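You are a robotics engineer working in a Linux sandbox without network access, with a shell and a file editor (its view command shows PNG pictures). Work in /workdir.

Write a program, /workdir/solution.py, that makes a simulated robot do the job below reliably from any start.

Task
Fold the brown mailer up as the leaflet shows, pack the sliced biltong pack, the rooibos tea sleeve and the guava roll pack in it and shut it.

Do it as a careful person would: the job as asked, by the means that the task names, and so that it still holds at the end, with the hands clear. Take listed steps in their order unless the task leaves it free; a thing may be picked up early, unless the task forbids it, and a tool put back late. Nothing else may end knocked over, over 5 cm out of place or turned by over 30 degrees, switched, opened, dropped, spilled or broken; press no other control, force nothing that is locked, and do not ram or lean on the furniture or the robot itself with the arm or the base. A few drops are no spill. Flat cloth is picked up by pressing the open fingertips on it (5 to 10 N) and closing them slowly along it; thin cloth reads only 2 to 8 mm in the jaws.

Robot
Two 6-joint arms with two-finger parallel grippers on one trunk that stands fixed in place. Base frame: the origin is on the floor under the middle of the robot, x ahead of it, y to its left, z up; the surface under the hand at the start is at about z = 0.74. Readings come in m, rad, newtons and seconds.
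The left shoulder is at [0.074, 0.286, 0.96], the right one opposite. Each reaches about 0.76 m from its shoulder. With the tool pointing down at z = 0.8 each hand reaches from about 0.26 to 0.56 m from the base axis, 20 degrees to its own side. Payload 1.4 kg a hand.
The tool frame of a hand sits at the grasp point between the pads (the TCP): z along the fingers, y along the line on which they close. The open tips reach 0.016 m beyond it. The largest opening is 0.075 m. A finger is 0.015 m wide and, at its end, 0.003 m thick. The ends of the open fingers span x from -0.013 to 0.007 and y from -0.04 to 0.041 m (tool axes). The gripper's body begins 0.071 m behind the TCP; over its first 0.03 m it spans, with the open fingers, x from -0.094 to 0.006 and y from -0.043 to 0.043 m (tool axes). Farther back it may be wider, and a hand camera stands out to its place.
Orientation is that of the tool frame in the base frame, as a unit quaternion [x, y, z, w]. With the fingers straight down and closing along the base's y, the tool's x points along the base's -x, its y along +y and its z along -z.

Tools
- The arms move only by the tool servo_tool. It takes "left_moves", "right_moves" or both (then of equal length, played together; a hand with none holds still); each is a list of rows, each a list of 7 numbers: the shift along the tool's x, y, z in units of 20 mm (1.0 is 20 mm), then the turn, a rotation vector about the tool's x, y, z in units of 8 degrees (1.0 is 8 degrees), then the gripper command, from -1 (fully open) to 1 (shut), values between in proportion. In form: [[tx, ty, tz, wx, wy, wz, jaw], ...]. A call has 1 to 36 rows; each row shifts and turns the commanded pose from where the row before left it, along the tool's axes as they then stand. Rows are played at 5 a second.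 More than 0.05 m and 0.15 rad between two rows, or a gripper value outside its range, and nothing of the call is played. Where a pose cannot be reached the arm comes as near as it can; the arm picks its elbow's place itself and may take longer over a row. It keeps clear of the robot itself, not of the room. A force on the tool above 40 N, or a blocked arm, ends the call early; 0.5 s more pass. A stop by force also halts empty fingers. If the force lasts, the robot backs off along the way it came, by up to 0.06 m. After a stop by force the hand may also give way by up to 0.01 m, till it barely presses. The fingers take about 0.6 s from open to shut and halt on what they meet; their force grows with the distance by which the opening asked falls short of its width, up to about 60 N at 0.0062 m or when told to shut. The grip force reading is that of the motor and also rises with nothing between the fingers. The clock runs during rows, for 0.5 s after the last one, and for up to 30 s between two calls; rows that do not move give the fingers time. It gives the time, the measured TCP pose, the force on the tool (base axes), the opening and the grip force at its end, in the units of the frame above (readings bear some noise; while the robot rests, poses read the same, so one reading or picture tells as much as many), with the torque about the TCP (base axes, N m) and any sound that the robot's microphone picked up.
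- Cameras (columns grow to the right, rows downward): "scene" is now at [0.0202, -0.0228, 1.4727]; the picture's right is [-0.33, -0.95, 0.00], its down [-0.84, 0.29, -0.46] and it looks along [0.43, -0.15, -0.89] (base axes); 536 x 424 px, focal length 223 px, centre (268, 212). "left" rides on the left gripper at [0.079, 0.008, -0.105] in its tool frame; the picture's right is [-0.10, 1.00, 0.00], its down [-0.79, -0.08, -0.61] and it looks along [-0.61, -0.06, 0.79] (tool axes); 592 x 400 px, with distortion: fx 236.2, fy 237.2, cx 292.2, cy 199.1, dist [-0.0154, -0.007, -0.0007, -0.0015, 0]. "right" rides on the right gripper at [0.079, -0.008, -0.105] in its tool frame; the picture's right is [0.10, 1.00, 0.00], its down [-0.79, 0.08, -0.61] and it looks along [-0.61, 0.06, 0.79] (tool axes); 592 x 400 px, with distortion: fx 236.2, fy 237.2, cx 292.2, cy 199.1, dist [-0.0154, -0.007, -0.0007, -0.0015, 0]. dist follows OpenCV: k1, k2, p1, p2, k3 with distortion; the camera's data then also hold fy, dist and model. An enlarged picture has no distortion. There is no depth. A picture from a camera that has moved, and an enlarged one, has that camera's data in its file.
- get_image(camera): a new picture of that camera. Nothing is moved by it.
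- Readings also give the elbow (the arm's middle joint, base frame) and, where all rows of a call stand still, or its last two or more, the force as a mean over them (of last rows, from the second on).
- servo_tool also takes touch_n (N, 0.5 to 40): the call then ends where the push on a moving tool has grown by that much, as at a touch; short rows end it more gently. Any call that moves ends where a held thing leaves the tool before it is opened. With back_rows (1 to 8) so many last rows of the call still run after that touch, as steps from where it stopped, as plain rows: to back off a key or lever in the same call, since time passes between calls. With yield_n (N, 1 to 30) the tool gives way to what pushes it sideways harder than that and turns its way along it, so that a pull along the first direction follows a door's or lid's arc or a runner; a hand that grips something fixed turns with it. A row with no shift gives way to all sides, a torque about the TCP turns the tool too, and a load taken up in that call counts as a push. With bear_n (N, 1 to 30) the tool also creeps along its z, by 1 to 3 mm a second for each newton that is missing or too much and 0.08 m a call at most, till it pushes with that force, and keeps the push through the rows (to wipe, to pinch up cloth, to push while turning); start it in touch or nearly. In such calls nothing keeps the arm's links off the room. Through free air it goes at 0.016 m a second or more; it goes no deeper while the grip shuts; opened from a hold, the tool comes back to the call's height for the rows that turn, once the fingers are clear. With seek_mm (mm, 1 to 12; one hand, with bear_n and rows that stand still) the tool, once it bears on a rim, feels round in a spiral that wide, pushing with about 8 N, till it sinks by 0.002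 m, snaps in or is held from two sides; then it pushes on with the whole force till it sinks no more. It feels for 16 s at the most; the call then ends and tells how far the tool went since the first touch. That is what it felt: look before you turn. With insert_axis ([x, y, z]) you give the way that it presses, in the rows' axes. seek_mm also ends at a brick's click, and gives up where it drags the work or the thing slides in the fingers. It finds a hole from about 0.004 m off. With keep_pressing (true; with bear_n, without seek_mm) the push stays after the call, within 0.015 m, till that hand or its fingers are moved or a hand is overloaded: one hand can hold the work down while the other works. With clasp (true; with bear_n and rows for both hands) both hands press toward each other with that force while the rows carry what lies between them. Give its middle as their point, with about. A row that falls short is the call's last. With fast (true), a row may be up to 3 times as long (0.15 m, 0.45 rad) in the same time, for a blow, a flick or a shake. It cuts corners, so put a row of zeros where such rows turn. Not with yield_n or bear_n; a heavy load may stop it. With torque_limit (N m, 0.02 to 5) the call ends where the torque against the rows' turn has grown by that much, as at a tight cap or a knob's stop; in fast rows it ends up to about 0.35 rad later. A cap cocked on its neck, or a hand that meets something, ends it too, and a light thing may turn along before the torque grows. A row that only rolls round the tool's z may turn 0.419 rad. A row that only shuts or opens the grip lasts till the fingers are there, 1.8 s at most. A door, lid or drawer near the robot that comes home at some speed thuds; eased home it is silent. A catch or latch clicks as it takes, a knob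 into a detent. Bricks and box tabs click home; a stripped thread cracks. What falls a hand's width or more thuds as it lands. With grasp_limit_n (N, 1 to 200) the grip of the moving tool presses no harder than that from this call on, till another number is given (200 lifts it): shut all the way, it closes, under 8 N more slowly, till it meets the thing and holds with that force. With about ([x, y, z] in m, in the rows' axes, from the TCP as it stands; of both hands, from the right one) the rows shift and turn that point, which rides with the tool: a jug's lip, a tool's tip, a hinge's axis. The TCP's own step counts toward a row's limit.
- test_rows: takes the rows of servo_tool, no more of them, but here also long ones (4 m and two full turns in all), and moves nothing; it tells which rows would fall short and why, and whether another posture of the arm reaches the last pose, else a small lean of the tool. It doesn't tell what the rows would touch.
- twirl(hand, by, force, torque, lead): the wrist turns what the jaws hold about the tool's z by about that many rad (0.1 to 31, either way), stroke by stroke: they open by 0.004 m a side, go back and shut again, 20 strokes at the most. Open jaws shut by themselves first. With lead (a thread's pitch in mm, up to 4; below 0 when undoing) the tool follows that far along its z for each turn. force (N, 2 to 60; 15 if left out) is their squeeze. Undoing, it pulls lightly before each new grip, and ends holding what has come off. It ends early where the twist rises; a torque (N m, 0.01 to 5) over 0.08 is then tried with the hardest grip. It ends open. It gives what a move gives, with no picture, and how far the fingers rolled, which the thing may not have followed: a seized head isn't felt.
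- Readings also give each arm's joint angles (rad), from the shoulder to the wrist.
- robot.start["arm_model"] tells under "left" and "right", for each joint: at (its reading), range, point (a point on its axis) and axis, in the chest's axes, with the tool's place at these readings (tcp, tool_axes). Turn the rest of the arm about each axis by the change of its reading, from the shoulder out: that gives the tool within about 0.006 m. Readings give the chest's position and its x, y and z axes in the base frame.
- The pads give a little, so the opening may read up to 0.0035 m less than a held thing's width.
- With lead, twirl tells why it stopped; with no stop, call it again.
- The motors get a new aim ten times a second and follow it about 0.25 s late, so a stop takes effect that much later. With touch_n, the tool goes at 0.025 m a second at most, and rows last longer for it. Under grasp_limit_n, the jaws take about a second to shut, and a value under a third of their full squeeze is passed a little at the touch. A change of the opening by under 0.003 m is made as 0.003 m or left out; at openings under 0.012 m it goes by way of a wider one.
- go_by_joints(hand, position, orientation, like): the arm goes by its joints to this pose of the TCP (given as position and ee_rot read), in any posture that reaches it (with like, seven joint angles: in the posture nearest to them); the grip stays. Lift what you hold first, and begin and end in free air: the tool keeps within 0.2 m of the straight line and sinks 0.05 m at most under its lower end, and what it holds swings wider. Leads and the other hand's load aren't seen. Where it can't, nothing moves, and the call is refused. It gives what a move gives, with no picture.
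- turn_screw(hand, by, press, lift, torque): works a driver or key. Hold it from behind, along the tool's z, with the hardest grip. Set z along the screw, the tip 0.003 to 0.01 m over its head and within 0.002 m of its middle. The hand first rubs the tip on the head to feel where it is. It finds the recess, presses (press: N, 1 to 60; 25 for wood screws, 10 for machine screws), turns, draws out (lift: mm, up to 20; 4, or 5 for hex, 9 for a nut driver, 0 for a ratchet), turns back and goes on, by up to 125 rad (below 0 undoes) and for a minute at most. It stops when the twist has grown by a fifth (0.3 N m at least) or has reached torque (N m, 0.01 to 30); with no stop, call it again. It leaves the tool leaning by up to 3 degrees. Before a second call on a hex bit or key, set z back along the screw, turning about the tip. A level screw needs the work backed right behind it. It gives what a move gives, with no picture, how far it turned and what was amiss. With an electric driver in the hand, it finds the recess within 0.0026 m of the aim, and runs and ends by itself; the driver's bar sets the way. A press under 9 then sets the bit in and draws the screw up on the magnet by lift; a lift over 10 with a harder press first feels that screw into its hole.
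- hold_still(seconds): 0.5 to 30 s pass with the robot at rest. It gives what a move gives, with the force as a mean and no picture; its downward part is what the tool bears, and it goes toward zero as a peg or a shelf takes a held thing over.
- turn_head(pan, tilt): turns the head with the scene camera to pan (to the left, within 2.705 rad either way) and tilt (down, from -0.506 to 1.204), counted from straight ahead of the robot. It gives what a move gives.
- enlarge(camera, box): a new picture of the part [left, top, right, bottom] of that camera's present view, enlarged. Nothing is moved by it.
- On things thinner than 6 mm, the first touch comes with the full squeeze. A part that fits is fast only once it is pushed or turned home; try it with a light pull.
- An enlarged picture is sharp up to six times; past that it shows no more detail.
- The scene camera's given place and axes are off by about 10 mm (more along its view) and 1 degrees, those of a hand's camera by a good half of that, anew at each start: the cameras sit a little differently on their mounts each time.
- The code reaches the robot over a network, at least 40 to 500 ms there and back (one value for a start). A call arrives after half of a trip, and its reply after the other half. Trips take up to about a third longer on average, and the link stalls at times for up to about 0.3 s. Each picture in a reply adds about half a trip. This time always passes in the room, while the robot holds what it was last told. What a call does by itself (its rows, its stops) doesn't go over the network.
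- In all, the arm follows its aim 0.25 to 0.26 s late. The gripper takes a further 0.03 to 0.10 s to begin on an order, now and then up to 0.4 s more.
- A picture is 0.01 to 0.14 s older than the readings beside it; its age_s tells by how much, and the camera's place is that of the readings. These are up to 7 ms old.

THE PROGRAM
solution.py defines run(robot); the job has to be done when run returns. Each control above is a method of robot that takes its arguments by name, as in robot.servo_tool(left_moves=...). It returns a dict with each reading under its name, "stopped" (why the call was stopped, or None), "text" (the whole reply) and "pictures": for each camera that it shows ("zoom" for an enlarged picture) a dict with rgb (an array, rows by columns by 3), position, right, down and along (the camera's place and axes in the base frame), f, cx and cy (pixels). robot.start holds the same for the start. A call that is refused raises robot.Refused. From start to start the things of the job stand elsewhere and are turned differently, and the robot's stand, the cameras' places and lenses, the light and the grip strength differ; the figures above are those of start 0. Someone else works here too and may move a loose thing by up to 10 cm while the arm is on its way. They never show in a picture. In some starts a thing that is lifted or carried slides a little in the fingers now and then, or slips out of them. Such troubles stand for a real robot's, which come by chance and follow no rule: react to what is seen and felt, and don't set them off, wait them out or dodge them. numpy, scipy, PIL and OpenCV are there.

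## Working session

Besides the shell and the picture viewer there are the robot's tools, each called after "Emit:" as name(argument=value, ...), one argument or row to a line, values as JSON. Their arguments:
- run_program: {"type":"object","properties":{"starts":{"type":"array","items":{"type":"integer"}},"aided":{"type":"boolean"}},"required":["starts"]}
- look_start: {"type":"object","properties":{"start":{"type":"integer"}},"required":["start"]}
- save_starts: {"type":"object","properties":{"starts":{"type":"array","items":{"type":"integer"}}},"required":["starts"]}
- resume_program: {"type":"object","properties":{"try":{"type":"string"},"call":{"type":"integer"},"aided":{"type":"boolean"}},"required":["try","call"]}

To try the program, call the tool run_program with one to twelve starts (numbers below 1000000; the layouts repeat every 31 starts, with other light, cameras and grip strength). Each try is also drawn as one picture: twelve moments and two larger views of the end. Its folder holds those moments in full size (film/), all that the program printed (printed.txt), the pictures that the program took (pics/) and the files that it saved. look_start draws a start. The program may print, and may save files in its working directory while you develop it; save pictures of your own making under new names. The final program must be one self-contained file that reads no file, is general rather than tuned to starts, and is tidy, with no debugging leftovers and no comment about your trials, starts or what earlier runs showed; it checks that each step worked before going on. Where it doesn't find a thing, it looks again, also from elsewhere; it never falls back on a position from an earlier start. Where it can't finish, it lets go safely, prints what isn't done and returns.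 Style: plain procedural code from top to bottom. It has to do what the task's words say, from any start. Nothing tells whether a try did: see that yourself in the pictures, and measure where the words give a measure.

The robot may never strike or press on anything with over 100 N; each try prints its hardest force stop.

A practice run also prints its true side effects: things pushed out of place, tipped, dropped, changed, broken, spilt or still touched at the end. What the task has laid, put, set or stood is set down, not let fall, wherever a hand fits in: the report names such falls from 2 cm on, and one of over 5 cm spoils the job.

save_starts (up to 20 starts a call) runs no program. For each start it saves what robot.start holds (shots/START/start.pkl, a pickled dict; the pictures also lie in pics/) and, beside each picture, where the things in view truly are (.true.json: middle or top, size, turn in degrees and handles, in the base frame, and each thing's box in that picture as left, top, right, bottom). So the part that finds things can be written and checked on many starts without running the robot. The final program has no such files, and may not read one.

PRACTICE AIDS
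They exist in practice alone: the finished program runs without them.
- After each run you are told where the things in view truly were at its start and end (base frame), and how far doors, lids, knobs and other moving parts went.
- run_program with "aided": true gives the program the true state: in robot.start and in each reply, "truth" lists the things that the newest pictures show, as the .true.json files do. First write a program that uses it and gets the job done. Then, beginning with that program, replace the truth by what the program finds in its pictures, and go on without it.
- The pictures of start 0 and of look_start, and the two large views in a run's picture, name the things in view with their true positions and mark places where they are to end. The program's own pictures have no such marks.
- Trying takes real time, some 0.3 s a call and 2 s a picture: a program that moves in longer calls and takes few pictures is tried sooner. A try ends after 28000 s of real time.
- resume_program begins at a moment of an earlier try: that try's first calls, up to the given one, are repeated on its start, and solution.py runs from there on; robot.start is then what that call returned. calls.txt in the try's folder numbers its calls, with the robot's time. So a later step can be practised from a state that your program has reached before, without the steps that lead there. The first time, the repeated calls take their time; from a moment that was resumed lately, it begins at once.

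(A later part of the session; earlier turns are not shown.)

Emit:
run_program(
  starts=[4,5,6,21,23,24,25,26,27,29,30],
  aided=true,
)

```text
start 4: the program ran to its end; ended at 771 s after 373 calls; force stops 0; side effects: none; picture: runs/098_start4/film.png
truly, at the start (base frame, m): brown mailer middle [0.382, -0.036, 0.741], turned 142.0 degrees; sliced biltong pack middle [0.544, 0.344, 0.748], turned 31.0 degrees; brown mailer inside top [0.38, -0.039, 0.743], turned 142.0 degrees; rooibos tea sleeve middle [0.449, -0.388, 0.749], turned 174.0 degrees; guava roll pack middle [0.405, -0.491, 0.748], turned 40.0 degrees; brown mailer left lid wing middle [0.357, -0.263, 0.741], turned to 0.0 degrees (shut 90.0, open 0.0); brown mailer lid middle [0.263, -0.189, 0.741], turned to -0.0 degrees (shut 90.0, open 0.0); brown mailer tuck flap middle [0.206, -0.262, 0.741], turned to -0.0 degrees (shut 90.0, open 0.0); brown mailer left back ear middle [0.423, -0.191, 0.741], turned to 0.0 degrees (shut 90.0, open 0.0); brown mailer back wall middle [0.322, -0.113, 0.741], turned to -0.0 degrees (shut 90.0, open 0.0); brown mailer right lid wing middle [0.168, -0.116, 0.741], turned to 0.0 degrees (shut 90.0, open 0.0); brown mailer right front ear middle [0.341, 0.119, 0.741], turned to -0.0 degrees (shut 90.0, open 0.0); brown mailer left outer wall middle [0.493, -0.122, 0.741], turned to 0.0 degrees (shut 90.0, open 0.0); brown mailer right back ear middle [0.222, -0.034, 0.741], turned to 0.0 degrees (shut 90.0, open 0.0); brown mailer left wall top middle [0.524, -0.147, 0.741], turned to 0.0 degrees (shut 90.0, open 0.0); brown mailer right inner wall middle [0.209, 0.099, 0.741], turned to 0.0 degrees (shut 90.0, open 0.0)
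truly, at the end (base frame, m): brown mailer middle [0.434, -0.495, 0.741], turned -115.0 degrees; sliced biltong pack middle [0.439, -0.497, 0.751], turned -116.0 degrees; brown mailer inside top [0.437, -0.497, 0.743], turned -115.0 degrees; rooibos tea sleeve middle [0.352, -0.645, 0.749], turned -121.0 degrees; guava roll pack middle [0.406, -0.533, 0.797], turned 44.0 degrees; brown mailer left wall top middle [0.476, -0.405, 0.815], turned to 88.5 degrees (shut 90.0, open 0.0); brown mailer front wall middle [0.378, -0.47, 0.778], turned to 90.7 degrees (shut 90.0, open 0.0); brown mailer left outer wall middle [0.477, -0.402, 0.778], turned to 89.6 degrees (shut 90.0, open 0.0); brown mailer left inner wall middle [0.474, -0.408, 0.779], turned to 91.0 degrees (shut 90.0, open 0.0); brown mailer left lid wing middle [0.543, -0.415, 0.874], turned to -1.1 degrees (shut 90.0, open 0.0); brown mailer tuck flap middle [0.496, -0.524, 0.967], turned to -0.8 degrees (shut 90.0, open 0.0); brown mailer lid middle [0.492, -0.523, 0.874], turned to -1.2 degrees (shut 90.0, open 0.0); brown mailer right wall top middle [0.392, -0.586, 0.814], turned to 92.7 degrees (shut 90.0, open 0.0); brown mailer back wall middle [0.49, -0.522, 0.778], turned to 89.2 degrees (shut 90.0, open 0.0); brown mailer right inner wall middle [0.393, -0.583, 0.778], turned to 86.7 degrees (shut 90.0, open 0.0); brown mailer right outer wall middle [0.39, -0.589, 0.778], turned to 89.6 degrees (shut 90.0, open 0.0)
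truly, parts that move: brown mailer left lid wing turns from 90 (shut) to 0 (open) degrees: 0 at the start, -1.4 to 0.4 on the way, -1.1 at the end; brown mailer lid turns from 90 (shut) to 0 (open) degrees: -0 at the start, -11.5 to 0.1 on the way, -1.2 at the end; brown mailer tuck flap turns from 90 (shut) to 0 (open) degrees: -0 at the start, -0.9 to 0.7 on the way, -0.8 at the end; brown mailer left back ear turns from 90 (shut) to 0 (open) degrees: 0 at the start, 0 to 172 on the way, 89.5 at the end; brown mailer back wall turns from 90 (shut) to 0 (open) degrees: -0 at the start, -0 to 90.8 on the way, 89.2 at the end; brown mailer right lid wing turns from 90 (shut) to 0 (open) degrees: 0 at the start, -4.3 to 1 on the way, -1.3 at the end; brown mailer right front ear turns from 90 (shut) to 0 (open) degrees: -0 at the start, -76.4 to 172.1 on the way, 89.6 at the end; brown mailer left outer wall turns from 90 (shut) to 0 (open) degrees: 0 at the start, 0 to 90.2 on the way, 89.6 at the end

start 5: the program ran to its end; ended at 660 s after 331 calls; force stops 0; side effects: none; picture: runs/098_start5/film.png
truly, at the start (base frame, m): brown mailer middle [0.481, 0.088, 0.741], turned 155.0 degrees; sliced biltong pack middle [0.42, 0.362, 0.748], turned 151.0 degrees; brown mailer inside top [0.479, 0.085, 0.743], turned 155.0 degrees; rooibos tea sleeve middle [0.412, -0.312, 0.749], turned -142.0 degrees; guava roll pack middle [0.251, -0.397, 0.748], turned -51.0 degrees; brown mailer tuck flap middle [0.361, -0.173, 0.741], turned to -0.0 degrees (shut 90.0, open 0.0); brown mailer lid middle [0.399, -0.088, 0.741], turned to -0.0 degrees (shut 90.0, open 0.0); brown mailer right lid wing middle [0.291, -0.039, 0.741], turned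 to 0.0 degrees (shut 90.0, open 0.0); brown mailer left lid wing middle [0.508, -0.138, 0.741], turned to 0.0 degrees (shut 90.0, open 0.0); brown mailer back wall middle [0.44, -0.001, 0.741], turned to -0.0 degrees (shut 90.0, open 0.0); brown mailer right back ear middle [0.324, 0.054, 0.741], turned to 0.0 degrees (shut 90.0, open 0.0); brown mailer right inner wall middle [0.281, 0.18, 0.741], turned to 0.0 degrees (shut 90.0, open 0.0); brown mailer right wall top middle [0.317, 0.163, 0.741], turned to 0.0 degrees (shut 90.0, open 0.0); brown mailer right outer wall middle [0.353, 0.147, 0.741], turned to 0.0 degrees (shut 90.0, open 0.0); brown mailer left back ear middle [0.556, -0.053, 0.741], turned to 0.0 degrees (shut 90.0, open 0.0); brown mailer right front ear middle [0.405, 0.229, 0.741], turned to -0.0 degrees (shut 90.0, open 0.0)
truly, at the end (base frame, m): brown mailer middle [0.404, -0.001, 0.741], turned -89.0 degrees; brown mailer left wall top middle [0.403, 0.099, 0.814], turned to 91.2 degrees (shut 90.0, open 0.0); brown mailer right wall top middle [0.405, -0.101, 0.814], turned to 92.8 degrees (shut 90.0, open 0.0); brown mailer left front ear middle [0.369, 0.099, 0.777], turned to 89.6 degrees (shut 90.0, open 0.0); brown mailer right front ear middle [0.371, -0.101, 0.777], turned to 89.6 degrees (shut 90.0, open 0.0); brown mailer left outer wall middle [0.403, 0.103, 0.778], turned to 89.6 degrees (shut 90.0, open 0.0); brown mailer right outer wall middle [0.405, -0.104, 0.778], turned to 89.6 degrees (shut 90.0, open 0.0); brown mailer left lid wing middle [0.404, 0.087, 0.785], turned to 99.1 degrees (shut 90.0, open 0.0); brown mailer right lid wing middle [0.406, -0.089, 0.785], turned to 99.1 degrees (shut 90.0, open 0.0);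 brown mailer left inner wall middle [0.403, 0.095, 0.778], turned to 88.2 degrees (shut 90.0, open 0.0); brown mailer right inner wall middle [0.405, -0.097, 0.778], turned to 86.6 degrees (shut 90.0, open 0.0); brown mailer lid middle [0.404, -0.001, 0.812], turned to 91.2 degrees (shut 90.0, open 0.0); brown mailer front wall middle [0.342, -0.002, 0.778], turned to 89.3 degrees (shut 90.0, open 0.0); brown mailer tuck flap middle [0.345, -0.002, 0.777], turned to 88.5 degrees (shut 90.0, open 0.0); brown mailer back wall middle [0.465, 0.0, 0.778], turned to 91.0 degrees (shut 90.0, open 0.0)
truly, parts that move: brown mailer tuck flap turns from 90 (shut) to 0 (open) degrees: -0 at the start, -0 to 114.3 on the way, 88.5 at the end; brown mailer lid turns from 90 (shut) to 0 (open) degrees: -0 at the start, -19.1 to 91.2 on the way, 91.2 at the end; brown mailer right lid wing turns from 90 (shut) to 0 (open) degrees: 0 at the start, 0 to 172 on the way, 99.1 at the end; brown mailer left lid wing turns from 90 (shut) to 0 (open) degrees: 0 at the start, -1.5 to 172 on the way, 99.1 at the end; brown mailer back wall turns from 90 (shut) to 0 (open) degrees: -0 at the start, -0 to 91 on the way, 91 at the end; brown mailer right back ear turns from 90 (shut) to 0 (open) degrees: 0 at the start, 0 to 172 on the way, 89.6 at the end; brown mailer right inner wall turns from 90 (shut) to 0 (open) degrees: 0 at the start, 0 to 110 on the way, 86.6 at the end; brown mailer right wall top turns from 90 (shut) to 0 (open) degrees: 0 at the start, 0 to 98.8 on the way, 92.8 at the end

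start 6: the program ran to its end; ended at 803 s after 330 calls; force stops 0; side effects: none; picture: runs/098_start6/film.png
truly, at the start (base frame, m): brown mailer middle [0.514, -0.06, 0.741], turned 46.0 degrees; sliced biltong pack middle [0.399, 0.354, 0.748], turned 126.0 degrees; brown mailer inside top [0.512, -0.057, 0.743], turned 46.0 degrees; rooibos tea sleeve middle [0.636, -0.269, 0.749], turned -148.0 degrees; guava roll pack middle [0.453, -0.332, 0.748], turned 68.0 degrees; brown mailer tuck flap middle [0.309, 0.14, 0.741], turned to -0.0 degrees (shut 90.0, open 0.0); brown mailer lid middle [0.375, 0.075, 0.741], turned to -0.0 degrees (shut 90.0, open 0.0); brown mailer left lid wing middle [0.292, -0.01, 0.741], turned to 0.0 degrees (shut 90.0, open 0.0); brown mailer right lid wing middle [0.459, 0.161, 0.741], turned to 0.0 degrees (shut 90.0, open 0.0); brown mailer back wall middle [0.444, 0.008, 0.741], turned to -0.0 degrees (shut 90.0, open 0.0); brown mailer left back ear middle [0.356, -0.084, 0.741], turned to 0.0 degrees (shut 90.0, open 0.0); brown mailer right back ear middle [0.534, 0.099, 0.741], turned to 0.0 degrees (shut 90.0, open 0.0); brown mailer left outer wall middle [0.417, -0.161, 0.741], turned to 0.0 degrees (shut 90.0, open 0.0); brown mailer right outer wall middle [0.612, 0.04, 0.741], turned to 0.0 degrees (shut 90.0, open 0.0); brown mailer left wall top middle [0.389, -0.189, 0.741], turned to 0.0 degrees (shut 90.0, open 0.0); brown mailer right wall top middle [0.64, 0.069, 0.741], turned to 0.0 degrees (shut 90.0, open 0.0)
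truly, at the end (base frame, m): brown mailer middle [0.397, 0.005, 0.741], turned -91.0 degrees; brown mailer left wall top middle [0.399, 0.105, 0.814], turned to 91.4 degrees (shut 90.0, open 0.0); brown mailer right wall top middle [0.395, -0.095, 0.815], turned to 90.3 degrees (shut 90.0, open 0.0); brown mailer left front ear middle [0.365, 0.106, 0.777], turned to 89.7 degrees (shut 90.0, open 0.0); brown mailer left outer wall middle [0.399, 0.109, 0.778], turned to 89.6 degrees (shut 90.0, open 0.0); brown mailer left lid wing middle [0.4, 0.092, 0.785], turned to 100.1 degrees (shut 90.0, open 0.0); brown mailer right front ear middle [0.361, -0.094, 0.777], turned to 89.6 degrees (shut 90.0, open 0.0); brown mailer left inner wall middle [0.399, 0.102, 0.778], turned to 88.1 degrees (shut 90.0, open 0.0); brown mailer right outer wall middle [0.395, -0.098, 0.778], turned to 89.6 degrees (shut 90.0, open 0.0); brown mailer right lid wing middle [0.397, -0.082, 0.785], turned to 100.0 degrees (shut 90.0, open 0.0); brown mailer right inner wall middle [0.395, -0.091, 0.778], turned to 89.1 degrees (shut 90.0, open 0.0); brown mailer lid middle [0.397, 0.005, 0.812], turned to 91.3 degrees (shut 90.0, open 0.0); brown mailer front wall middle [0.335, 0.006, 0.778], turned to 89.3 degrees (shut 90.0, open 0.0); brown mailer tuck flap middle [0.338, 0.006, 0.777], turned to 88.4 degrees (shut 90.0, open 0.0); brown mailer back wall middle [0.458, 0.004, 0.778], turned to 90.9 degrees (shut 90.0, open 0.0)
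truly, parts that move: brown mailer tuck flap turns from 90 (shut) to 0 (open) degrees: -0 at the start, -0.4 to 114.2 on the way, 88.4 at the end; brown mailer lid turns from 90 (shut) to 0 (open) degrees: -0 at the start, -15.3 to 91.3 on the way, 91.3 at the end; brown mailer left lid wing turns from 90 (shut) to 0 (open) degrees: 0 at the start, -1.5 to 172 on the way, 100.1 at the end; brown mailer right lid wing turns from 90 (shut) to 0 (open) degrees: 0 at the start, 0 to 172 on the way, 100 at the end; brown mailer back wall turns from 90 (shut) to 0 (open) degrees: -0 at the start, -0 to 91 on the way, 90.9 at the end; brown mailer left back ear turns from 90 (shut) to 0 (open) degrees: 0 at the start, 0 to 172 on the way, 89.6 at the end; brown mailer right back ear turns from 90 (shut) to 0 (open) degrees: 0 at the start, 0 to 172 on the way, 89.6 at the end; brown mailer left outer wall turns from 90 (shut) to 0 (open) degrees: 0 at the start, 0 to 90.3 on the way, 89.6 at the end

start 21: the program ran to its end; ended at 644 s after 310 calls; force stops 0; side effects: none; picture: runs/098_start21/film.png
truly, at the start (base frame, m): brown mailer middle [0.354, -0.049, 0.741], turned -76.0 degrees; sliced biltong pack middle [0.349, 0.402, 0.748], turned 150.0 degrees; brown mailer inside top [0.358, -0.048, 0.743], turned -76.0 degrees; rooibos tea sleeve middle [0.243, -0.285, 0.749], turned -177.0 degrees; guava roll pack middle [0.477, -0.331, 0.748], turned 67.0 degrees; brown mailer left front ear middle [0.23, 0.052, 0.741], turned to -0.0 degrees (shut 90.0, open 0.0); brown mailer left outer wall middle [0.321, 0.087, 0.741], turned to 0.0 degrees (shut 90.0, open 0.0); brown mailer left wall top middle [0.311, 0.125, 0.741],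 turned to 0.0 degrees (shut 90.0, open 0.0); brown mailer right front ear middle [0.291, -0.196, 0.741], turned to -0.0 degrees (shut 90.0, open 0.0); brown mailer front wall middle [0.259, -0.073, 0.741], turned to 0.0 degrees (shut 90.0, open 0.0); brown mailer left inner wall middle [0.302, 0.163, 0.741], turned to 0.0 degrees (shut 90.0, open 0.0); brown mailer right outer wall middle [0.388, -0.185, 0.741], turned to -0.0 degrees (shut 90.0, open 0.0); brown mailer left back ear middle [0.418, 0.098, 0.741], turned to 0.0 degrees (shut 90.0, open 0.0); brown mailer right wall top middle [0.397, -0.224, 0.741], turned to 0.0 degrees (shut 90.0, open 0.0); brown mailer right inner wall middle [0.407, -0.262, 0.741], turned to 0.0 degrees (shut 90.0, open 0.0); brown mailer back wall middle [0.45, -0.026, 0.741], turned to -0.0 degrees (shut 90.0, open 0.0)
truly, at the end (base frame, m): brown mailer middle [0.415, 0.003, 0.741], turned -92.0 degrees; brown mailer right wall top middle [0.413, -0.097, 0.814], turned to 90.8 degrees (shut 90.0, open 0.0); brown mailer left wall top middle [0.418, 0.103, 0.814], turned to 92.1 degrees (shut 90.0, open 0.0); brown mailer right front ear middle [0.379, -0.096, 0.777], turned to 89.6 degrees (shut 90.0, open 0.0); brown mailer left front ear middle [0.384, 0.104, 0.777], turned to 89.6 degrees (shut 90.0, open 0.0); brown mailer right outer wall middle [0.413, -0.101, 0.778], turned to 89.6 degrees (shut 90.0, open 0.0); brown mailer right lid wing middle [0.414, -0.085, 0.785], turned to 99.5 degrees (shut 90.0, open 0.0); brown mailer left outer wall middle [0.418, 0.106, 0.778], turned to 89.6 degrees (shut 90.0, open 0.0); brown mailer left lid wing middle [0.419, 0.09, 0.785], turned to 99.5 degrees (shut 90.0, open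 0.0); brown mailer right inner wall middle [0.413, -0.093, 0.778], turned to 88.7 degrees (shut 90.0, open 0.0); brown mailer left inner wall middle [0.418, 0.099, 0.778], turned to 87.3 degrees (shut 90.0, open 0.0); brown mailer lid middle [0.416, 0.003, 0.812], turned to 91.2 degrees (shut 90.0, open 0.0); brown mailer front wall middle [0.354, 0.005, 0.778], turned to 89.3 degrees (shut 90.0, open 0.0); brown mailer tuck flap middle [0.357, 0.004, 0.777], turned to 88.4 degrees (shut 90.0, open 0.0); brown mailer back wall middle [0.476, 0.001, 0.778], turned to 91.0 degrees (shut 90.0, open 0.0); leaflet middle [0.746, -0.313, 0.873], turned -85.0 degrees
truly, parts that move: brown mailer left front ear turns from 90 (shut) to 0 (open) degrees: -0 at the start, -77.3 to 172 on the way, 89.6 at the end; brown mailer left outer wall turns from 90 (shut) to 0 (open) degrees: 0 at the start, 0 to 90.3 on the way, 89.6 at the end; brown mailer left wall top turns from 90 (shut) to 0 (open) degrees: 0 at the start, 0 to 99.2 on the way, 92.1 at the end; brown mailer right front ear turns from 90 (shut) to 0 (open) degrees: -0 at the start, -77.3 to 172.1 on the way, 89.6 at the end; brown mailer front wall turns from 90 (shut) to 0 (open) degrees: 0 at the start, 0 to 161 on the way, 89.3 at the end; brown mailer left inner wall turns from 90 (shut) to 0 (open) degrees: 0 at the start, -0.1 to 109.8 on the way, 87.3 at the end; brown mailer right outer wall turns from 90 (shut) to 0 (open) degrees: -0 at the start, -0 to 90.3 on the way, 89.6 at the end; brown mailer left back ear turns from 90 (shut) to 0 (open) degrees: 0 at the start, 0 to 172 on the way, 89.6 at the end

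start 23: the program ran to its end; ended at 622 s after 310 calls; force stops 0; side effects: none; picture: runs/098_start23/film.png
truly, at the start (base frame, m): brown mailer middle [0.38, -0.112, 0.741], turned -90.0 degrees; sliced biltong pack middle [0.539, 0.203, 0.748], turned 106.0 degrees; brown mailer inside top [0.384, -0.112, 0.743], turned -90.0 degrees; rooibos tea sleeve middle [0.356, -0.645, 0.749], turned 47.0 degrees; guava roll pack middle [0.221, -0.44, 0.748], turned -77.0 degrees; brown mailer right inner wall middle [0.379, -0.331, 0.741], turned to 0.0 degrees (shut 90.0, open 0.0); brown mailer right wall top middle [0.379, -0.291, 0.741], turned to 0.0 degrees (shut 90.0, open 0.0); brown mailer right outer wall middle [0.38, -0.252, 0.741], turned to -0.0 degrees (shut 90.0, open 0.0); brown mailer right front ear middle [0.283, -0.239, 0.741], turned to -0.0 degrees (shut 90.0, open 0.0); brown mailer right back ear middle [0.476, -0.24, 0.741], turned to 0.0 degrees (shut 90.0, open 0.0); brown mailer left inner wall middle [0.381, 0.108, 0.741], turned to 0.0 degrees (shut 90.0, open 0.0); brown mailer right lid wing middle [0.574, -0.232, 0.741], turned to 0.0 degrees (shut 90.0, open 0.0); brown mailer front wall middle [0.282, -0.111, 0.741], turned to 0.0 degrees (shut 90.0, open 0.0); brown mailer back wall middle [0.478, -0.112, 0.741], turned to -0.0 degrees (shut 90.0, open 0.0); brown mailer left wall top middle [0.381, 0.068, 0.741], turned to 0.0 degrees (shut 90.0, open 0.0); leaflet middle [0.668, -0.516, 0.873], turned -104.0 degrees
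truly, at the end (base frame, m): brown mailer middle [0.486, -0.029, 0.741], turned -84.0 degrees; sliced biltong pack middle [0.493, -0.026, 0.751], turned 94.0 degrees; brown mailer inside top [0.49, -0.029, 0.743], turned -84.0 degrees; rooibos tea sleeve middle [0.339, -0.517, 0.749], turned 50.0 degrees; guava roll pack middle [0.278, -0.422, 0.748], turned -77.0 degrees; brown mailer right wall top middle [0.496, -0.129, 0.815], turned to 86.7 degrees (shut 90.0, open 0.0); brown mailer right lid wing middle [0.563, -0.142, 0.875], turned to -1.2 degrees (shut 90.0, open 0.0); brown mailer right outer wall middle [0.496, -0.132, 0.778], turned to 89.6 degrees (shut 90.0, open 0.0); brown mailer left lid wing middle [0.54, 0.096, 0.875], turned to -1.1 degrees (shut 90.0, open 0.0); brown mailer right inner wall middle [0.496, -0.125, 0.779], turned to 92.7 degrees (shut 90.0, open 0.0); brown mailer left wall top middle [0.477, 0.071, 0.814], turned to 93.7 degrees (shut 90.0, open 0.0); brown mailer left outer wall middle [0.476, 0.074, 0.778], turned to 89.6 degrees (shut 90.0, open 0.0); brown mailer left inner wall middle [0.477, 0.067, 0.778], turned to 85.8 degrees (shut 90.0, open 0.0); brown mailer front wall middle [0.425, -0.035, 0.778], turned to 89.8 degrees (shut 90.0, open 0.0); brown mailer tuck flap middle [0.554, -0.023, 0.967], turned to -1.4 degrees (shut 90.0, open 0.0); brown mailer lid middle [0.551, -0.023, 0.874], turned to -1.0 degrees (shut 90.0, open 0.0)
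truly, parts that move: brown mailer right inner wall turns from 90 (shut) to 0 (open) degrees: 0 at the start, 0 to 110.8 on the way, 92.7 at the end; brown mailer right wall top turns from 90 (shut) to 0 (open) degrees: 0 at the start, 0 to 98.8 on the way, 86.7 at the end; brown mailer right outer wall turns from 90 (shut) to 0 (open) degrees: -0 at the start, -0 to 90.3 on the way, 89.6 at the end; brown mailer right front ear turns from 90 (shut) to 0 (open) degrees: -0 at the start, -77.2 to 172 on the way, 89.6 at the end; brown mailer right back ear turns from 90 (shut) to 0 (open) degrees: 0 at the start, 0 to 172 on the way, 89.5 at the end; brown mailer left inner wall turns from 90 (shut) to 0 (open) degrees: 0 at the start, 0 to 110 on the way, 85.8 at the end; brown mailer right lid wing turns from 90 (shut) to 0 (open) degrees: 0 at the start, -1.5 to 0.1 on the way, -1.2 at the end; brown mailer front wall turns from 90 (shut) to 0 (open) degrees: 0 at the start, 0 to 160.9 on the way, 89.8 at the end

start 24: the program ran to its end; ended at 693 s after 312 calls; force stops 0; side effects: none; picture: runs/098_start24/film.png
truly, at the start (base frame, m): brown mailer middle [0.424, 0.077, 0.741], turned -144.0 degrees; sliced biltong pack middle [0.221, 0.192, 0.748], turned -93.0 degrees; brown mailer inside top [0.427, 0.074, 0.743], turned -144.0 degrees; rooibos tea sleeve middle [0.503, -0.441, 0.749], turned 102.0 degrees; guava roll pack middle [0.281, -0.569, 0.748], turned 79.0 degrees; brown mailer right front ear middle [0.264, 0.08, 0.741], turned to -0.0 degrees (shut 90.0, open 0.0); brown mailer right outer wall middle [0.311, -0.005, 0.741], turned to 0.0 degrees (shut 90.0, open 0.0); brown mailer right wall top middle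 [0.279, -0.029, 0.741], turned to 0.0 degrees (shut 90.0, open 0.0); brown mailer right inner wall middle [0.247, -0.052, 0.741], turned to 0.0 degrees (shut 90.0, open 0.0); brown mailer front wall middle [0.367, 0.156, 0.741], turned to 0.0 degrees (shut 90.0, open 0.0); brown mailer right back ear middle [0.378, -0.076, 0.741], turned to 0.0 degrees (shut 90.0, open 0.0); brown mailer back wall middle [0.482, -0.002, 0.741], turned to -0.0 degrees (shut 90.0, open 0.0); brown mailer right lid wing middle [0.442, -0.15, 0.741], turned to 0.0 degrees (shut 90.0, open 0.0); brown mailer left front ear middle [0.471, 0.23, 0.741], turned to -0.0 degrees (shut 90.0, open 0.0); brown mailer left outer wall middle [0.538, 0.16, 0.741], turned to 0.0 degrees (shut 90.0, open 0.0); brown mailer lid middle [0.539, -0.08, 0.741], turned to -0.0 degrees (shut 90.0, open 0.0)
truly, at the end (base frame, m): brown mailer middle [0.419, -0.001, 0.741], turned -91.0 degrees; brown mailer left wall top middle [0.421, 0.1, 0.815], turned to 88.4 degrees (shut 90.0, open 0.0); brown mailer right wall top middle [0.417, -0.101, 0.815], turned to 87.9 degrees (shut 90.0, open 0.0); brown mailer left front ear middle [0.387, 0.1, 0.777], turned to 89.6 degrees (shut 90.0, open 0.0); brown mailer left outer wall middle [0.421, 0.103, 0.778], turned to 89.6 degrees (shut 90.0, open 0.0); brown mailer right front ear middle [0.383, -0.1, 0.777], turned to 89.6 degrees (shut 90.0, open 0.0); brown mailer left lid wing middle [0.422, 0.087, 0.785], turned to 99.6 degrees (shut 90.0, open 0.0); brown mailer left inner wall middle [0.421, 0.096, 0.779], turned to 91.1 degrees (shut 90.0, open 0.0); brown mailer right outer wall middle [0.417, -0.104, 0.778], turned to 89.6 degrees (shut 90.0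, open 0.0); brown mailer right lid wing middle [0.419, -0.088, 0.785], turned to 99.6 degrees (shut 90.0, open 0.0); brown mailer right inner wall middle [0.417, -0.097, 0.779], turned to 91.5 degrees (shut 90.0, open 0.0); brown mailer lid middle [0.42, -0.001, 0.812], turned to 91.5 degrees (shut 90.0, open 0.0); brown mailer front wall middle [0.357, 0.001, 0.778], turned to 89.4 degrees (shut 90.0, open 0.0); brown mailer tuck flap middle [0.36, 0.001, 0.777], turned to 88.2 degrees (shut 90.0, open 0.0); brown mailer back wall middle [0.48, -0.002, 0.778], turned to 90.8 degrees (shut 90.0, open 0.0)
truly, parts that move: brown mailer right front ear turns from 90 (shut) to 0 (open) degrees: -0 at the start, -77.1 to 172 on the way, 89.6 at the end; brown mailer right outer wall turns from 90 (shut) to 0 (open) degrees: 0 at the start, 0 to 90.3 on the way, 89.6 at the end; brown mailer right wall top turns from 90 (shut) to 0 (open) degrees: 0 at the start, 0 to 89.6 on the way, 87.9 at the end; brown mailer right inner wall turns from 90 (shut) to 0 (open) degrees: 0 at the start, -0.1 to 111.6 on the way, 91.5 at the end; brown mailer front wall turns from 90 (shut) to 0 (open) degrees: 0 at the start, 0 to 160.9 on the way, 89.4 at the end; brown mailer right back ear turns from 90 (shut) to 0 (open) degrees: 0 at the start, 0 to 172 on the way, 89.6 at the end; brown mailer back wall turns from 90 (shut) to 0 (open) degrees: -0 at the start, -0 to 91.1 on the way, 90.8 at the end; brown mailer right lid wing turns from 90 (shut) to 0 (open) degrees: 0 at the start, 0 to 172 on the way, 99.6 at the end

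start 25: the program ran to its end; ended at 773 s after 324 calls; force stops 0; side effects: none; picture: runs/098_start25/film.png
truly, at the start (base frame, m): brown mailer middle [0.367, -0.148, 0.741], turned -88.0 degrees; sliced biltong pack middle [0.485, 0.152, 0.748], turned 163.0 degrees; brown mailer inside top [0.371, -0.148, 0.743], turned -88.0 degrees; rooibos tea sleeve middle [0.481, -0.424, 0.749], turned 35.0 degrees; guava roll pack middle [0.306, -0.581, 0.748], turned -137.0 degrees; brown mailer left front ear middle [0.267, -0.023, 0.741], turned to -0.0 degrees (shut 90.0, open 0.0); brown mailer left outer wall middle [0.363, -0.008, 0.741], turned to 0.0 degrees (shut 90.0, open 0.0); brown mailer left wall top middle [0.362, 0.032, 0.741], turned to 0.0 degrees (shut 90.0, open 0.0); brown mailer right inner wall middle [0.374, -0.367, 0.741], turned to 0.0 degrees (shut 90.0, open 0.0); brown mailer left inner wall middle [0.36, 0.071, 0.741], turned to 0.0 degrees (shut 90.0, open 0.0); brown mailer right wall top middle [0.373, -0.328, 0.741], turned to 0.0 degrees (shut 90.0, open 0.0); brown mailer front wall middle [0.27, -0.151, 0.741], turned to 0.0 degrees (shut 90.0, open 0.0); brown mailer right front ear middle [0.275, -0.278, 0.741], turned to -0.0 degrees (shut 90.0, open 0.0); brown mailer right outer wall middle [0.372, -0.288, 0.741], turned to -0.0 degrees (shut 90.0, open 0.0); brown mailer left back ear middle [0.46, -0.017, 0.741], turned to 0.0 degrees (shut 90.0, open 0.0); brown mailer back wall middle [0.465, -0.145, 0.741], turned to -0.0 degrees (shut 90.0, open 0.0)
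truly, at the end (base frame, m): brown mailer left wall top middle [0.4, 0.1, 0.814], turned to 92.9 degrees (shut 90.0, open 0.0); brown mailer right wall top middle [0.398, -0.101, 0.814], turned to 91.4 degrees (shut 90.0, open 0.0); brown mailer left front ear middle [0.365, 0.1, 0.777], turned to 89.6 degrees (shut 90.0, open 0.0); brown mailer left outer wall middle [0.4, 0.103, 0.778], turned to 89.6 degrees (shut 90.0, open 0.0); brown mailer left lid wing middle [0.401, 0.087, 0.785], turned to 99.9 degrees (shut 90.0, open 0.0); brown mailer right outer wall middle [0.398, -0.104, 0.778], turned to 89.6 degrees (shut 90.0, open 0.0); brown mailer right lid wing middle [0.399, -0.088, 0.785], turned to 100.0 degrees (shut 90.0, open 0.0); brown mailer left inner wall middle [0.4, 0.096, 0.778], turned to 86.5 degrees (shut 90.0, open 0.0); brown mailer right inner wall middle [0.398, -0.097, 0.778], turned to 88.0 degrees (shut 90.0, open 0.0); brown mailer lid middle [0.399, -0.001, 0.812], turned to 91.2 degrees (shut 90.0, open 0.0); brown mailer front wall middle [0.337, 0.0, 0.778], turned to 89.3 degrees (shut 90.0, open 0.0); brown mailer tuck flap middle [0.34, 0.0, 0.777], turned to 88.4 degrees (shut 90.0, open 0.0); brown mailer back wall middle [0.46, -0.001, 0.778], turned to 91.0 degrees (shut 90.0, open 0.0)
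truly, parts that move: brown mailer left front ear turns from 90 (shut) to 0 (open) degrees: -0 at the start, -77.2 to 172 on the way, 89.6 at the end; brown mailer left outer wall turns from 90 (shut) to 0 (open) degrees: 0 at the start, 0 to 90.3 on the way, 89.6 at the end; brown mailer left wall top turns from 90 (shut) to 0 (open) degrees: 0 at the start, 0 to 98.4 on the way, 92.9 at the end; brown mailer right inner wall turns from 90 (shut) to 0 (open) degrees: 0 at the start, 0 to 110.4 on the way, 88 at the end; brown mailer left inner wall turns from 90 (shut) to 0 (open) degrees: 0 at the start, 0 to 110.6 on the way, 86.5 at the end; brown mailer right wall top turns from 90 (shut) to 0 (open) degrees: 0 at the start, 0 to 98.6 on the way, 91.4 at the end; brown mailer front wall turns from 90 (shut) to 0 (open) degrees: 0 at the start, 0 to 160.9 on the way, 89.3 at the end; brown mailer right front ear turns from 90 (shut) to 0 (open) degrees: -0 at the start, -77.2 to 172.1 on the way, 89.7 at the end

start 26: the program ran to its end; ended at 716 s after 318 calls; force stops 0; side effects: none; picture: runs/098_start26/film.png
truly, at the start (base frame, m): brown mailer middle [0.364, 0.018, 0.741], turned -109.0 degrees; sliced biltong pack middle [0.476, 0.338, 0.748], turned 4.0 degrees; brown mailer inside top [0.368, 0.016, 0.743], turned -109.0 degrees; rooibos tea sleeve middle [0.521, -0.291, 0.749], turned 32.0 degrees; guava roll pack middle [0.232, -0.412, 0.748], turned -163.0 degrees; brown mailer right inner wall middle [0.293, -0.19, 0.741], turned to 0.0 degrees (shut 90.0, open 0.0); brown mailer front wall middle [0.271, 0.049, 0.741], turned to 0.0 degrees (shut 90.0, open 0.0); brown mailer right wall top middle [0.305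, -0.152, 0.741], turned to 0.0 degrees (shut 90.0, open 0.0); brown mailer left front ear middle [0.314, 0.17, 0.741], turned to -0.0 degrees (shut 90.0, open 0.0); brown mailer right outer wall middle [0.318, -0.115, 0.741], turned to -0.0 degrees (shut 90.0, open 0.0); brown mailer left outer wall middle [0.409, 0.15, 0.741], turned to 0.0 degrees (shut 90.0, open 0.0); brown mailer right back ear middle [0.414, -0.134, 0.741], turned to 0.0 degrees (shut 90.0, open 0.0); brown mailer left wall top middle [0.422, 0.188, 0.741], turned to 0.0 degrees (shut 90.0, open 0.0); brown mailer back wall middle [0.457, -0.014, 0.741], turned to -0.0 degrees (shut 90.0, open 0.0); brown mailer right front ear middle [0.231, -0.072, 0.741], turned to -0.0 degrees (shut 90.0, open 0.0); brown mailer left back ear middle [0.497, 0.107, 0.741], turned to 0.0 degrees (shut 90.0, open 0.0)
truly, at the end (base frame, m): brown mailer middle [0.405, -0.007, 0.741], turned -92.0 degrees; brown mailer left wall top middle [0.408, 0.093, 0.815], turned to 86.2 degrees (shut 90.0, open 0.0); brown mailer right wall top middle [0.403, -0.107, 0.814], turned to 93.3 degrees (shut 90.0, open 0.0); brown mailer right front ear middle [0.369, -0.106, 0.777], turned to 89.6 degrees (shut 90.0, open 0.0); brown mailer left front ear middle [0.374, 0.094, 0.777], turned to 89.6 degrees (shut 90.0, open 0.0); brown mailer left outer wall middle [0.408, 0.097, 0.778], turned to 89.6 degrees (shut 90.0, open 0.0); brown mailer left lid wing middle [0.409, 0.081, 0.785], turned to 99.8 degrees (shut 90.0, open 0.0); brown mailer right outer wall middle [0.403, -0.11, 0.778], turned to 89.6 degrees (shut 90.0, open 0.0); brown mailer right lid wing middle [0.404, -0.094, 0.785], turned to 99.7 degrees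 (shut 90.0, open 0.0); brown mailer left inner wall middle [0.408, 0.09, 0.779], turned to 93.2 degrees (shut 90.0, open 0.0); brown mailer right inner wall middle [0.403, -0.103, 0.778], turned to 86.1 degrees (shut 90.0, open 0.0); brown mailer lid middle [0.406, -0.007, 0.812], turned to 91.3 degrees (shut 90.0, open 0.0); brown mailer front wall middle [0.344, -0.005, 0.778], turned to 89.4 degrees (shut 90.0, open 0.0); brown mailer tuck flap middle [0.347, -0.005, 0.777], turned to 88.3 degrees (shut 90.0, open 0.0); brown mailer back wall middle [0.466, -0.008, 0.778], turned to 90.9 degrees (shut 90.0, open 0.0)
truly, parts that move: brown mailer right inner wall turns from 90 (shut) to 0 (open) degrees: 0 at the start, -0.1 to 110.4 on the way, 86.1 at the end; brown mailer front wall turns from 90 (shut) to 0 (open) degrees: 0 at the start, 0 to 160.7 on the way, 89.4 at the end; brown mailer right wall top turns from 90 (shut) to 0 (open) degrees: 0 at the start, 0 to 98.8 on the way, 93.3 at the end; brown mailer left front ear turns from 90 (shut) to 0 (open) degrees: -0 at the start, -76.6 to 172.1 on the way, 89.6 at the end; brown mailer right outer wall turns from 90 (shut) to 0 (open) degrees: -0 at the start, -0 to 90.3 on the way, 89.6 at the end; brown mailer left outer wall turns from 90 (shut) to 0 (open) degrees: 0 at the start, 0 to 90.3 on the way, 89.6 at the end; brown mailer right back ear turns from 90 (shut) to 0 (open) degrees: 0 at the start, 0 to 172 on the way, 89.6 at the end; brown mailer left wall top turns from 90 (shut) to 0 (open) degrees: 0 at the start, 0 to 98.4 on the way, 86.2 at the end

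start 27: the program ran to its end; ended at 720 s after 328 calls; force stops 0; side effects: none; picture: runs/098_start27/film.png
truly, at the start (base frame, m): brown mailer middle [0.556, 0.016, 0.741], turned 86.0 degrees; sliced biltong pack middle [0.523, 0.322, 0.748], turned 41.0 degrees; brown mailer inside top [0.552, 0.016, 0.743], turned 86.0 degrees; rooibos tea sleeve middle [0.414, -0.418, 0.749], turned 138.0 degrees; guava roll pack middle [0.322, -0.225, 0.748], turned 112.0 degrees; brown mailer right lid wing middle [0.37, 0.148, 0.741], turned to 0.0 degrees (shut 90.0, open 0.0); brown mailer tuck flap middle [0.269, 0.034, 0.741], turned to -0.0 degrees (shut 90.0, open 0.0); brown mailer lid middle [0.362, 0.028, 0.741], turned to -0.0 degrees (shut 90.0, open 0.0); brown mailer right back ear middle [0.468, 0.149, 0.741], turned to 0.0 degrees (shut 90.0, open 0.0); brown mailer back wall middle [0.458, 0.022, 0.741], turned to -0.0 degrees (shut 90.0, open 0.0); brown mailer left lid wing middle [0.354, -0.091, 0.741], turned to 0.0 degrees (shut 90.0, open 0.0); brown mailer left back ear middle [0.451, -0.105, 0.741], turned to 0.0 degrees (shut 90.0, open 0.0); brown mailer right outer wall middle [0.565, 0.156, 0.741], turned to 0.0 degrees (shut 90.0, open 0.0); brown mailer right wall top middle [0.568, 0.195, 0.741], turned to 0.0 degrees (shut 90.0, open 0.0); brown mailer right inner wall middle [0.57, 0.235, 0.741], turned to 0.0 degrees (shut 90.0, open 0.0); brown mailer left wall top middle [0.545, -0.164, 0.741], turned to 0.0 degrees (shut 90.0, open 0.0)
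truly, at the end (base frame, m): brown mailer right wall top middle [0.397, -0.106, 0.814], turned to 92.9 degrees (shut 90.0, open 0.0); brown mailer left wall top middle [0.398, 0.094, 0.815], turned to 89.3 degrees (shut 90.0, open 0.0); brown mailer right front ear middle [0.363, -0.106, 0.777], turned to 89.6 degrees (shut 90.0, open 0.0); brown mailer left front ear middle [0.363, 0.094, 0.777], turned to 89.6 degrees (shut 90.0, open 0.0); brown mailer right outer wall middle [0.397, -0.109, 0.778], turned to 89.6 degrees (shut 90.0, open 0.0); brown mailer right lid wing middle [0.399, -0.093, 0.785], turned to 99.4 degrees (shut 90.0, open 0.0); brown mailer left outer wall middle [0.398, 0.098, 0.778], turned to 89.6 degrees (shut 90.0, open 0.0); brown mailer left lid wing middle [0.399, 0.082, 0.785], turned to 99.3 degrees (shut 90.0, open 0.0); brown mailer right inner wall middle [0.397, -0.102, 0.778], turned to 86.6 degrees (shut 90.0, open 0.0); brown mailer left inner wall middle [0.398, 0.09, 0.779], turned to 90.1 degrees (shut 90.0, open 0.0); brown mailer lid middle [0.398, -0.006, 0.812], turned to 91.3 degrees (shut 90.0, open 0.0); brown mailer front wall middle [0.336, -0.006, 0.778], turned to 89.3 degrees (shut 90.0, open 0.0); brown mailer tuck flap middle [0.339, -0.006, 0.777], turned to 88.4 degrees (shut 90.0, open 0.0); brown mailer back wall middle [0.458, -0.006, 0.778], turned to 90.9 degrees (shut 90.0, open 0.0)
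truly, parts that move: brown mailer right lid wing turns from 90 (shut) to 0 (open) degrees: 0 at the start, 0 to 172 on the way, 99.4 at the end; brown mailer tuck flap turns from 90 (shut) to 0 (open) degrees: -0 at the start, -0.4 to 114.2 on the way, 88.4 at the end; brown mailer lid turns from 90 (shut) to 0 (open) degrees: -0 at the start, -18 to 91.3 on the way, 91.3 at the end; brown mailer right back ear turns from 90 (shut) to 0 (open) degrees: 0 at the start, 0 to 172 on the way, 89.6 at the end; brown mailer back wall turns from 90 (shut) to 0 (open) degrees: -0 at the start, -0 to 91.1 on the way, 90.9 at the end; brown mailer left lid wing turns from 90 (shut) to 0 (open) degrees: 0 at the start, -0.9 to 172 on the way, 99.3 at the end; brown mailer left back ear turns from 90 (shut) to 0 (open) degrees: 0 at the start, 0 to 172 on the way, 89.6 at the end; brown mailer right outer wall turns from 90 (shut) to 0 (open) degrees: 0 at the start, 0 to 90.3 on the way, 89.6 at the end

start 29: the program ran to its end; ended at 491 s after 241 calls; force stops 0; side effects: none; picture: runs/098_start29/film.png
truly, at the start (base frame, m): brown mailer middle [0.405, -0.014, 0.741], turned -89.0 degrees; sliced biltong pack middle [0.619, 0.365, 0.748], turned -82.0 degrees; brown mailer inside top [0.409, -0.014, 0.743], turned -89.0 degrees; rooibos tea sleeve middle [0.627, -0.298, 0.749], turned 152.0 degrees; guava roll pack middle [0.371, -0.407, 0.748], turned -63.0 degrees; brown mailer left front ear middle [0.306, 0.111, 0.741], turned to -0.0 degrees (shut 90.0, open 0.0); brown mailer left outer wall middle [0.402, 0.126, 0.741], turned to 0.0 degrees (shut 90.0, open 0.0); brown mailer left wall top middle [0.401, 0.165, 0.741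], turned to 0.0 degrees (shut 90.0, open 0.0); brown mailer right front ear middle [0.312, -0.144, 0.741], turned to -0.0 degrees (shut 90.0, open 0.0); brown mailer front wall middle [0.308, -0.017, 0.741], turned to 0.0 degrees (shut 90.0, open 0.0); brown mailer left inner wall middle [0.4, 0.205, 0.741], turned to 0.0 degrees (shut 90.0, open 0.0); brown mailer right outer wall middle [0.409, -0.154, 0.741], turned to -0.0 degrees (shut 90.0, open 0.0); brown mailer right wall top middle [0.41, -0.194, 0.741], turned to 0.0 degrees (shut 90.0, open 0.0); brown mailer left back ear middle [0.499, 0.116, 0.741], turned to 0.0 degrees (shut 90.0, open 0.0); brown mailer right inner wall middle [0.411, -0.233, 0.741], turned to 0.0 degrees (shut 90.0, open 0.0); brown mailer back wall middle [0.504, -0.012, 0.741], turned to -0.0 degrees (shut 90.0, open 0.0)
truly, at the end (base frame, m): brown mailer middle [0.403, 0.001, 0.741], turned -89.0 degrees; sliced biltong pack middle [0.412, -0.001, 0.751], turned 90.0 degrees; brown mailer inside top [0.407, 0.001, 0.743], turned -89.0 degrees; rooibos tea sleeve middle [0.516, -0.371, 0.749], turned 151.0 degrees; guava roll pack middle [0.371, -0.407, 0.748], turned -63.0 degrees; brown mailer right lid wing middle [0.468, -0.117, 0.875], turned to 0.0 degrees (shut 90.0, open 0.0); brown mailer left lid wing middle [0.466, 0.121, 0.875], turned to -1.1 degrees (shut 90.0, open 0.0); brown mailer right wall top middle [0.404, -0.099, 0.814], turned to 93.0 degrees (shut 90.0, open 0.0); brown mailer left wall top middle [0.402, 0.101, 0.814], turned to 90.5 degrees (shut 90.0, open 0.0); brown mailer right outer wall middle [0.404, -0.102, 0.778], turned to 89.6 degrees (shut 90.0, open 0.0); brown mailer right inner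 wall middle [0.404, -0.095, 0.778], turned to 86.4 degrees (shut 90.0, open 0.0); brown mailer right back ear middle [0.438, -0.098, 0.777], turned to 89.6 degrees (shut 90.0, open 0.0); brown mailer left outer wall middle [0.402, 0.105, 0.778], turned to 89.6 degrees (shut 90.0, open 0.0); brown mailer left inner wall middle [0.402, 0.098, 0.778], turned to 89.0 degrees (shut 90.0, open 0.0); brown mailer tuck flap middle [0.469, 0.002, 0.967], turned to -0.0 degrees (shut 90.0, open 0.0); brown mailer front wall middle [0.341, 0.001, 0.778], turned to 89.9 degrees (shut 90.0, open 0.0)
truly, parts that move: brown mailer left front ear turns from 90 (shut) to 0 (open) degrees: -0 at the start, -78.2 to 172.1 on the way, 89.6 at the end; brown mailer left outer wall turns from 90 (shut) to 0 (open) degrees: 0 at the start, 0 to 90.3 on the way, 89.6 at the end; brown mailer left wall top turns from 90 (shut) to 0 (open) degrees: 0 at the start, -0.1 to 98.4 on the way, 90.5 at the end; brown mailer right front ear turns from 90 (shut) to 0 (open) degrees: -0 at the start, -78.2 to 172 on the way, 89.6 at the end; brown mailer front wall turns from 90 (shut) to 0 (open) degrees: 0 at the start, 0 to 161.2 on the way, 89.9 at the end; brown mailer left inner wall turns from 90 (shut) to 0 (open) degrees: 0 at the start, -0.1 to 110.9 on the way, 89 at the end; brown mailer right outer wall turns from 90 (shut) to 0 (open) degrees: -0 at the start, -0.1 to 90.4 on the way, 89.6 at the end; brown mailer right wall top turns from 90 (shut) to 0 (open) degrees: 0 at the start, 0 to 98.5 on the way, 93 at the end

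start 30: the program ran to its end; ended at 724 s after 325 calls; force stops 0; side effects: none; picture: runs/098_start30/film.png
truly, at the start (base frame, m): brown mailer middle [0.342, -0.125, 0.741], turned -32.0 degrees; sliced biltong pack middle [0.425, 0.257, 0.748], turned -53.0 degrees; brown mailer inside top [0.344, -0.122, 0.743], turned -32.0 degrees; rooibos tea sleeve middle [0.429, -0.388, 0.749], turned 87.0 degrees; guava roll pack middle [0.223, -0.427, 0.748], turned -34.0 degrees; brown mailer left back ear middle [0.286, 0.025, 0.741], turned to 0.0 degrees (shut 90.0, open 0.0); brown mailer left outer wall middle [0.223, -0.05, 0.741], turned to 0.0 degrees (shut 90.0, open 0.0); brown mailer left wall top middle [0.19, -0.028, 0.741], turned to 0.0 degrees (shut 90.0, open 0.0); brown mailer right front ear middle [0.397, -0.275, 0.741], turned to -0.0 degrees (shut 90.0, open 0.0); brown mailer left inner wall middle [0.157, -0.007, 0.741], turned to 0.0 degrees (shut 90.0, open 0.0); brown mailer left lid wing middle [0.345, 0.103, 0.741], turned to 0.0 degrees (shut 90.0, open 0.0); brown mailer back wall middle [0.394, -0.042, 0.741], turned to -0.0 degrees (shut 90.0, open 0.0); brown mailer left front ear middle [0.182, -0.138, 0.741], turned to -0.0 degrees (shut 90.0, open 0.0); brown mailer front wall middle [0.289, -0.207, 0.741], turned to 0.0 degrees (shut 90.0, open 0.0); brown mailer lid middle [0.446, 0.039, 0.741], turned to -0.0 degrees (shut 90.0, open 0.0); brown mailer right outer wall middle [0.46, -0.2, 0.741], turned to 0.0 degrees (shut 90.0, open 0.0)
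truly, at the end (base frame, m): brown mailer middle [0.404, -0.001, 0.741], turned -86.0 degrees; brown mailer left wall top middle [0.397, 0.099, 0.814], turned to 90.7 degrees (shut 90.0, open 0.0); brown mailer right wall top middle [0.411, -0.101, 0.815], turned to 88.4 degrees (shut 90.0, open 0.0); brown mailer left front ear middle [0.363, 0.097, 0.777], turned to 89.6 degrees (shut 90.0, open 0.0); brown mailer right front ear middle [0.377, -0.103, 0.777], turned to 89.6 degrees (shut 90.0, open 0.0); brown mailer left outer wall middle [0.397, 0.103, 0.778], turned to 89.6 degrees (shut 90.0, open 0.0); brown mailer left lid wing middle [0.399, 0.087, 0.785], turned to 99.5 degrees (shut 90.0, open 0.0); brown mailer right outer wall middle [0.411, -0.104, 0.778], turned to 89.6 degrees (shut 90.0, open 0.0); brown mailer left inner wall middle [0.397, 0.095, 0.778], turned to 88.7 degrees (shut 90.0, open 0.0); brown mailer right lid wing middle [0.411, -0.088, 0.785], turned to 99.6 degrees (shut 90.0, open 0.0); brown mailer right inner wall middle [0.411, -0.097, 0.779], turned to 91.1 degrees (shut 90.0, open 0.0); brown mailer lid middle [0.404, -0.001, 0.812], turned to 91.3 degrees (shut 90.0, open 0.0); brown mailer front wall middle [0.342, -0.005, 0.778], turned to 89.3 degrees (shut 90.0, open 0.0); brown mailer tuck flap middle [0.345, -0.005, 0.777], turned to 88.3 degrees (shut 90.0, open 0.0); brown mailer back wall middle [0.465, 0.003, 0.778], turned to 90.9 degrees (shut 90.0, open 0.0)
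truly, parts that move: brown mailer left back ear turns from 90 (shut) to 0 (open) degrees: 0 at the start, 0 to 172 on the way, 89.6 at the end; brown mailer left outer wall turns from 90 (shut) to 0 (open) degrees: 0 at the start, 0 to 90.3 on the way, 89.6 at the end; brown mailer left wall top turns from 90 (shut) to 0 (open) degrees: 0 at the start, 0 to 98.5 on the way, 90.7 at the end; brown mailer right front ear turns from 90 (shut) to 0 (open) degrees: -0 at the start, -77.1 to 172 on the way, 89.6 at the end; brown mailer left inner wall turns from 90 (shut) to 0 (open) degrees: 0 at the start, -0.1 to 108.9 on the way, 88.7 at the end; brown mailer left lid wing turns from 90 (shut) to 0 (open) degrees: 0 at the start, -1.4 to 172 on the way, 99.5 at the end; brown mailer back wall turns from 90 (shut) to 0 (open) degrees: -0 at the start, -0 to 91 on the way, 90.9 at the end; brown mailer left front ear turns from 90 (shut) to 0 (open) degrees: -0 at the start, -77.1 to 172 on the way, 89.6 at the end
```

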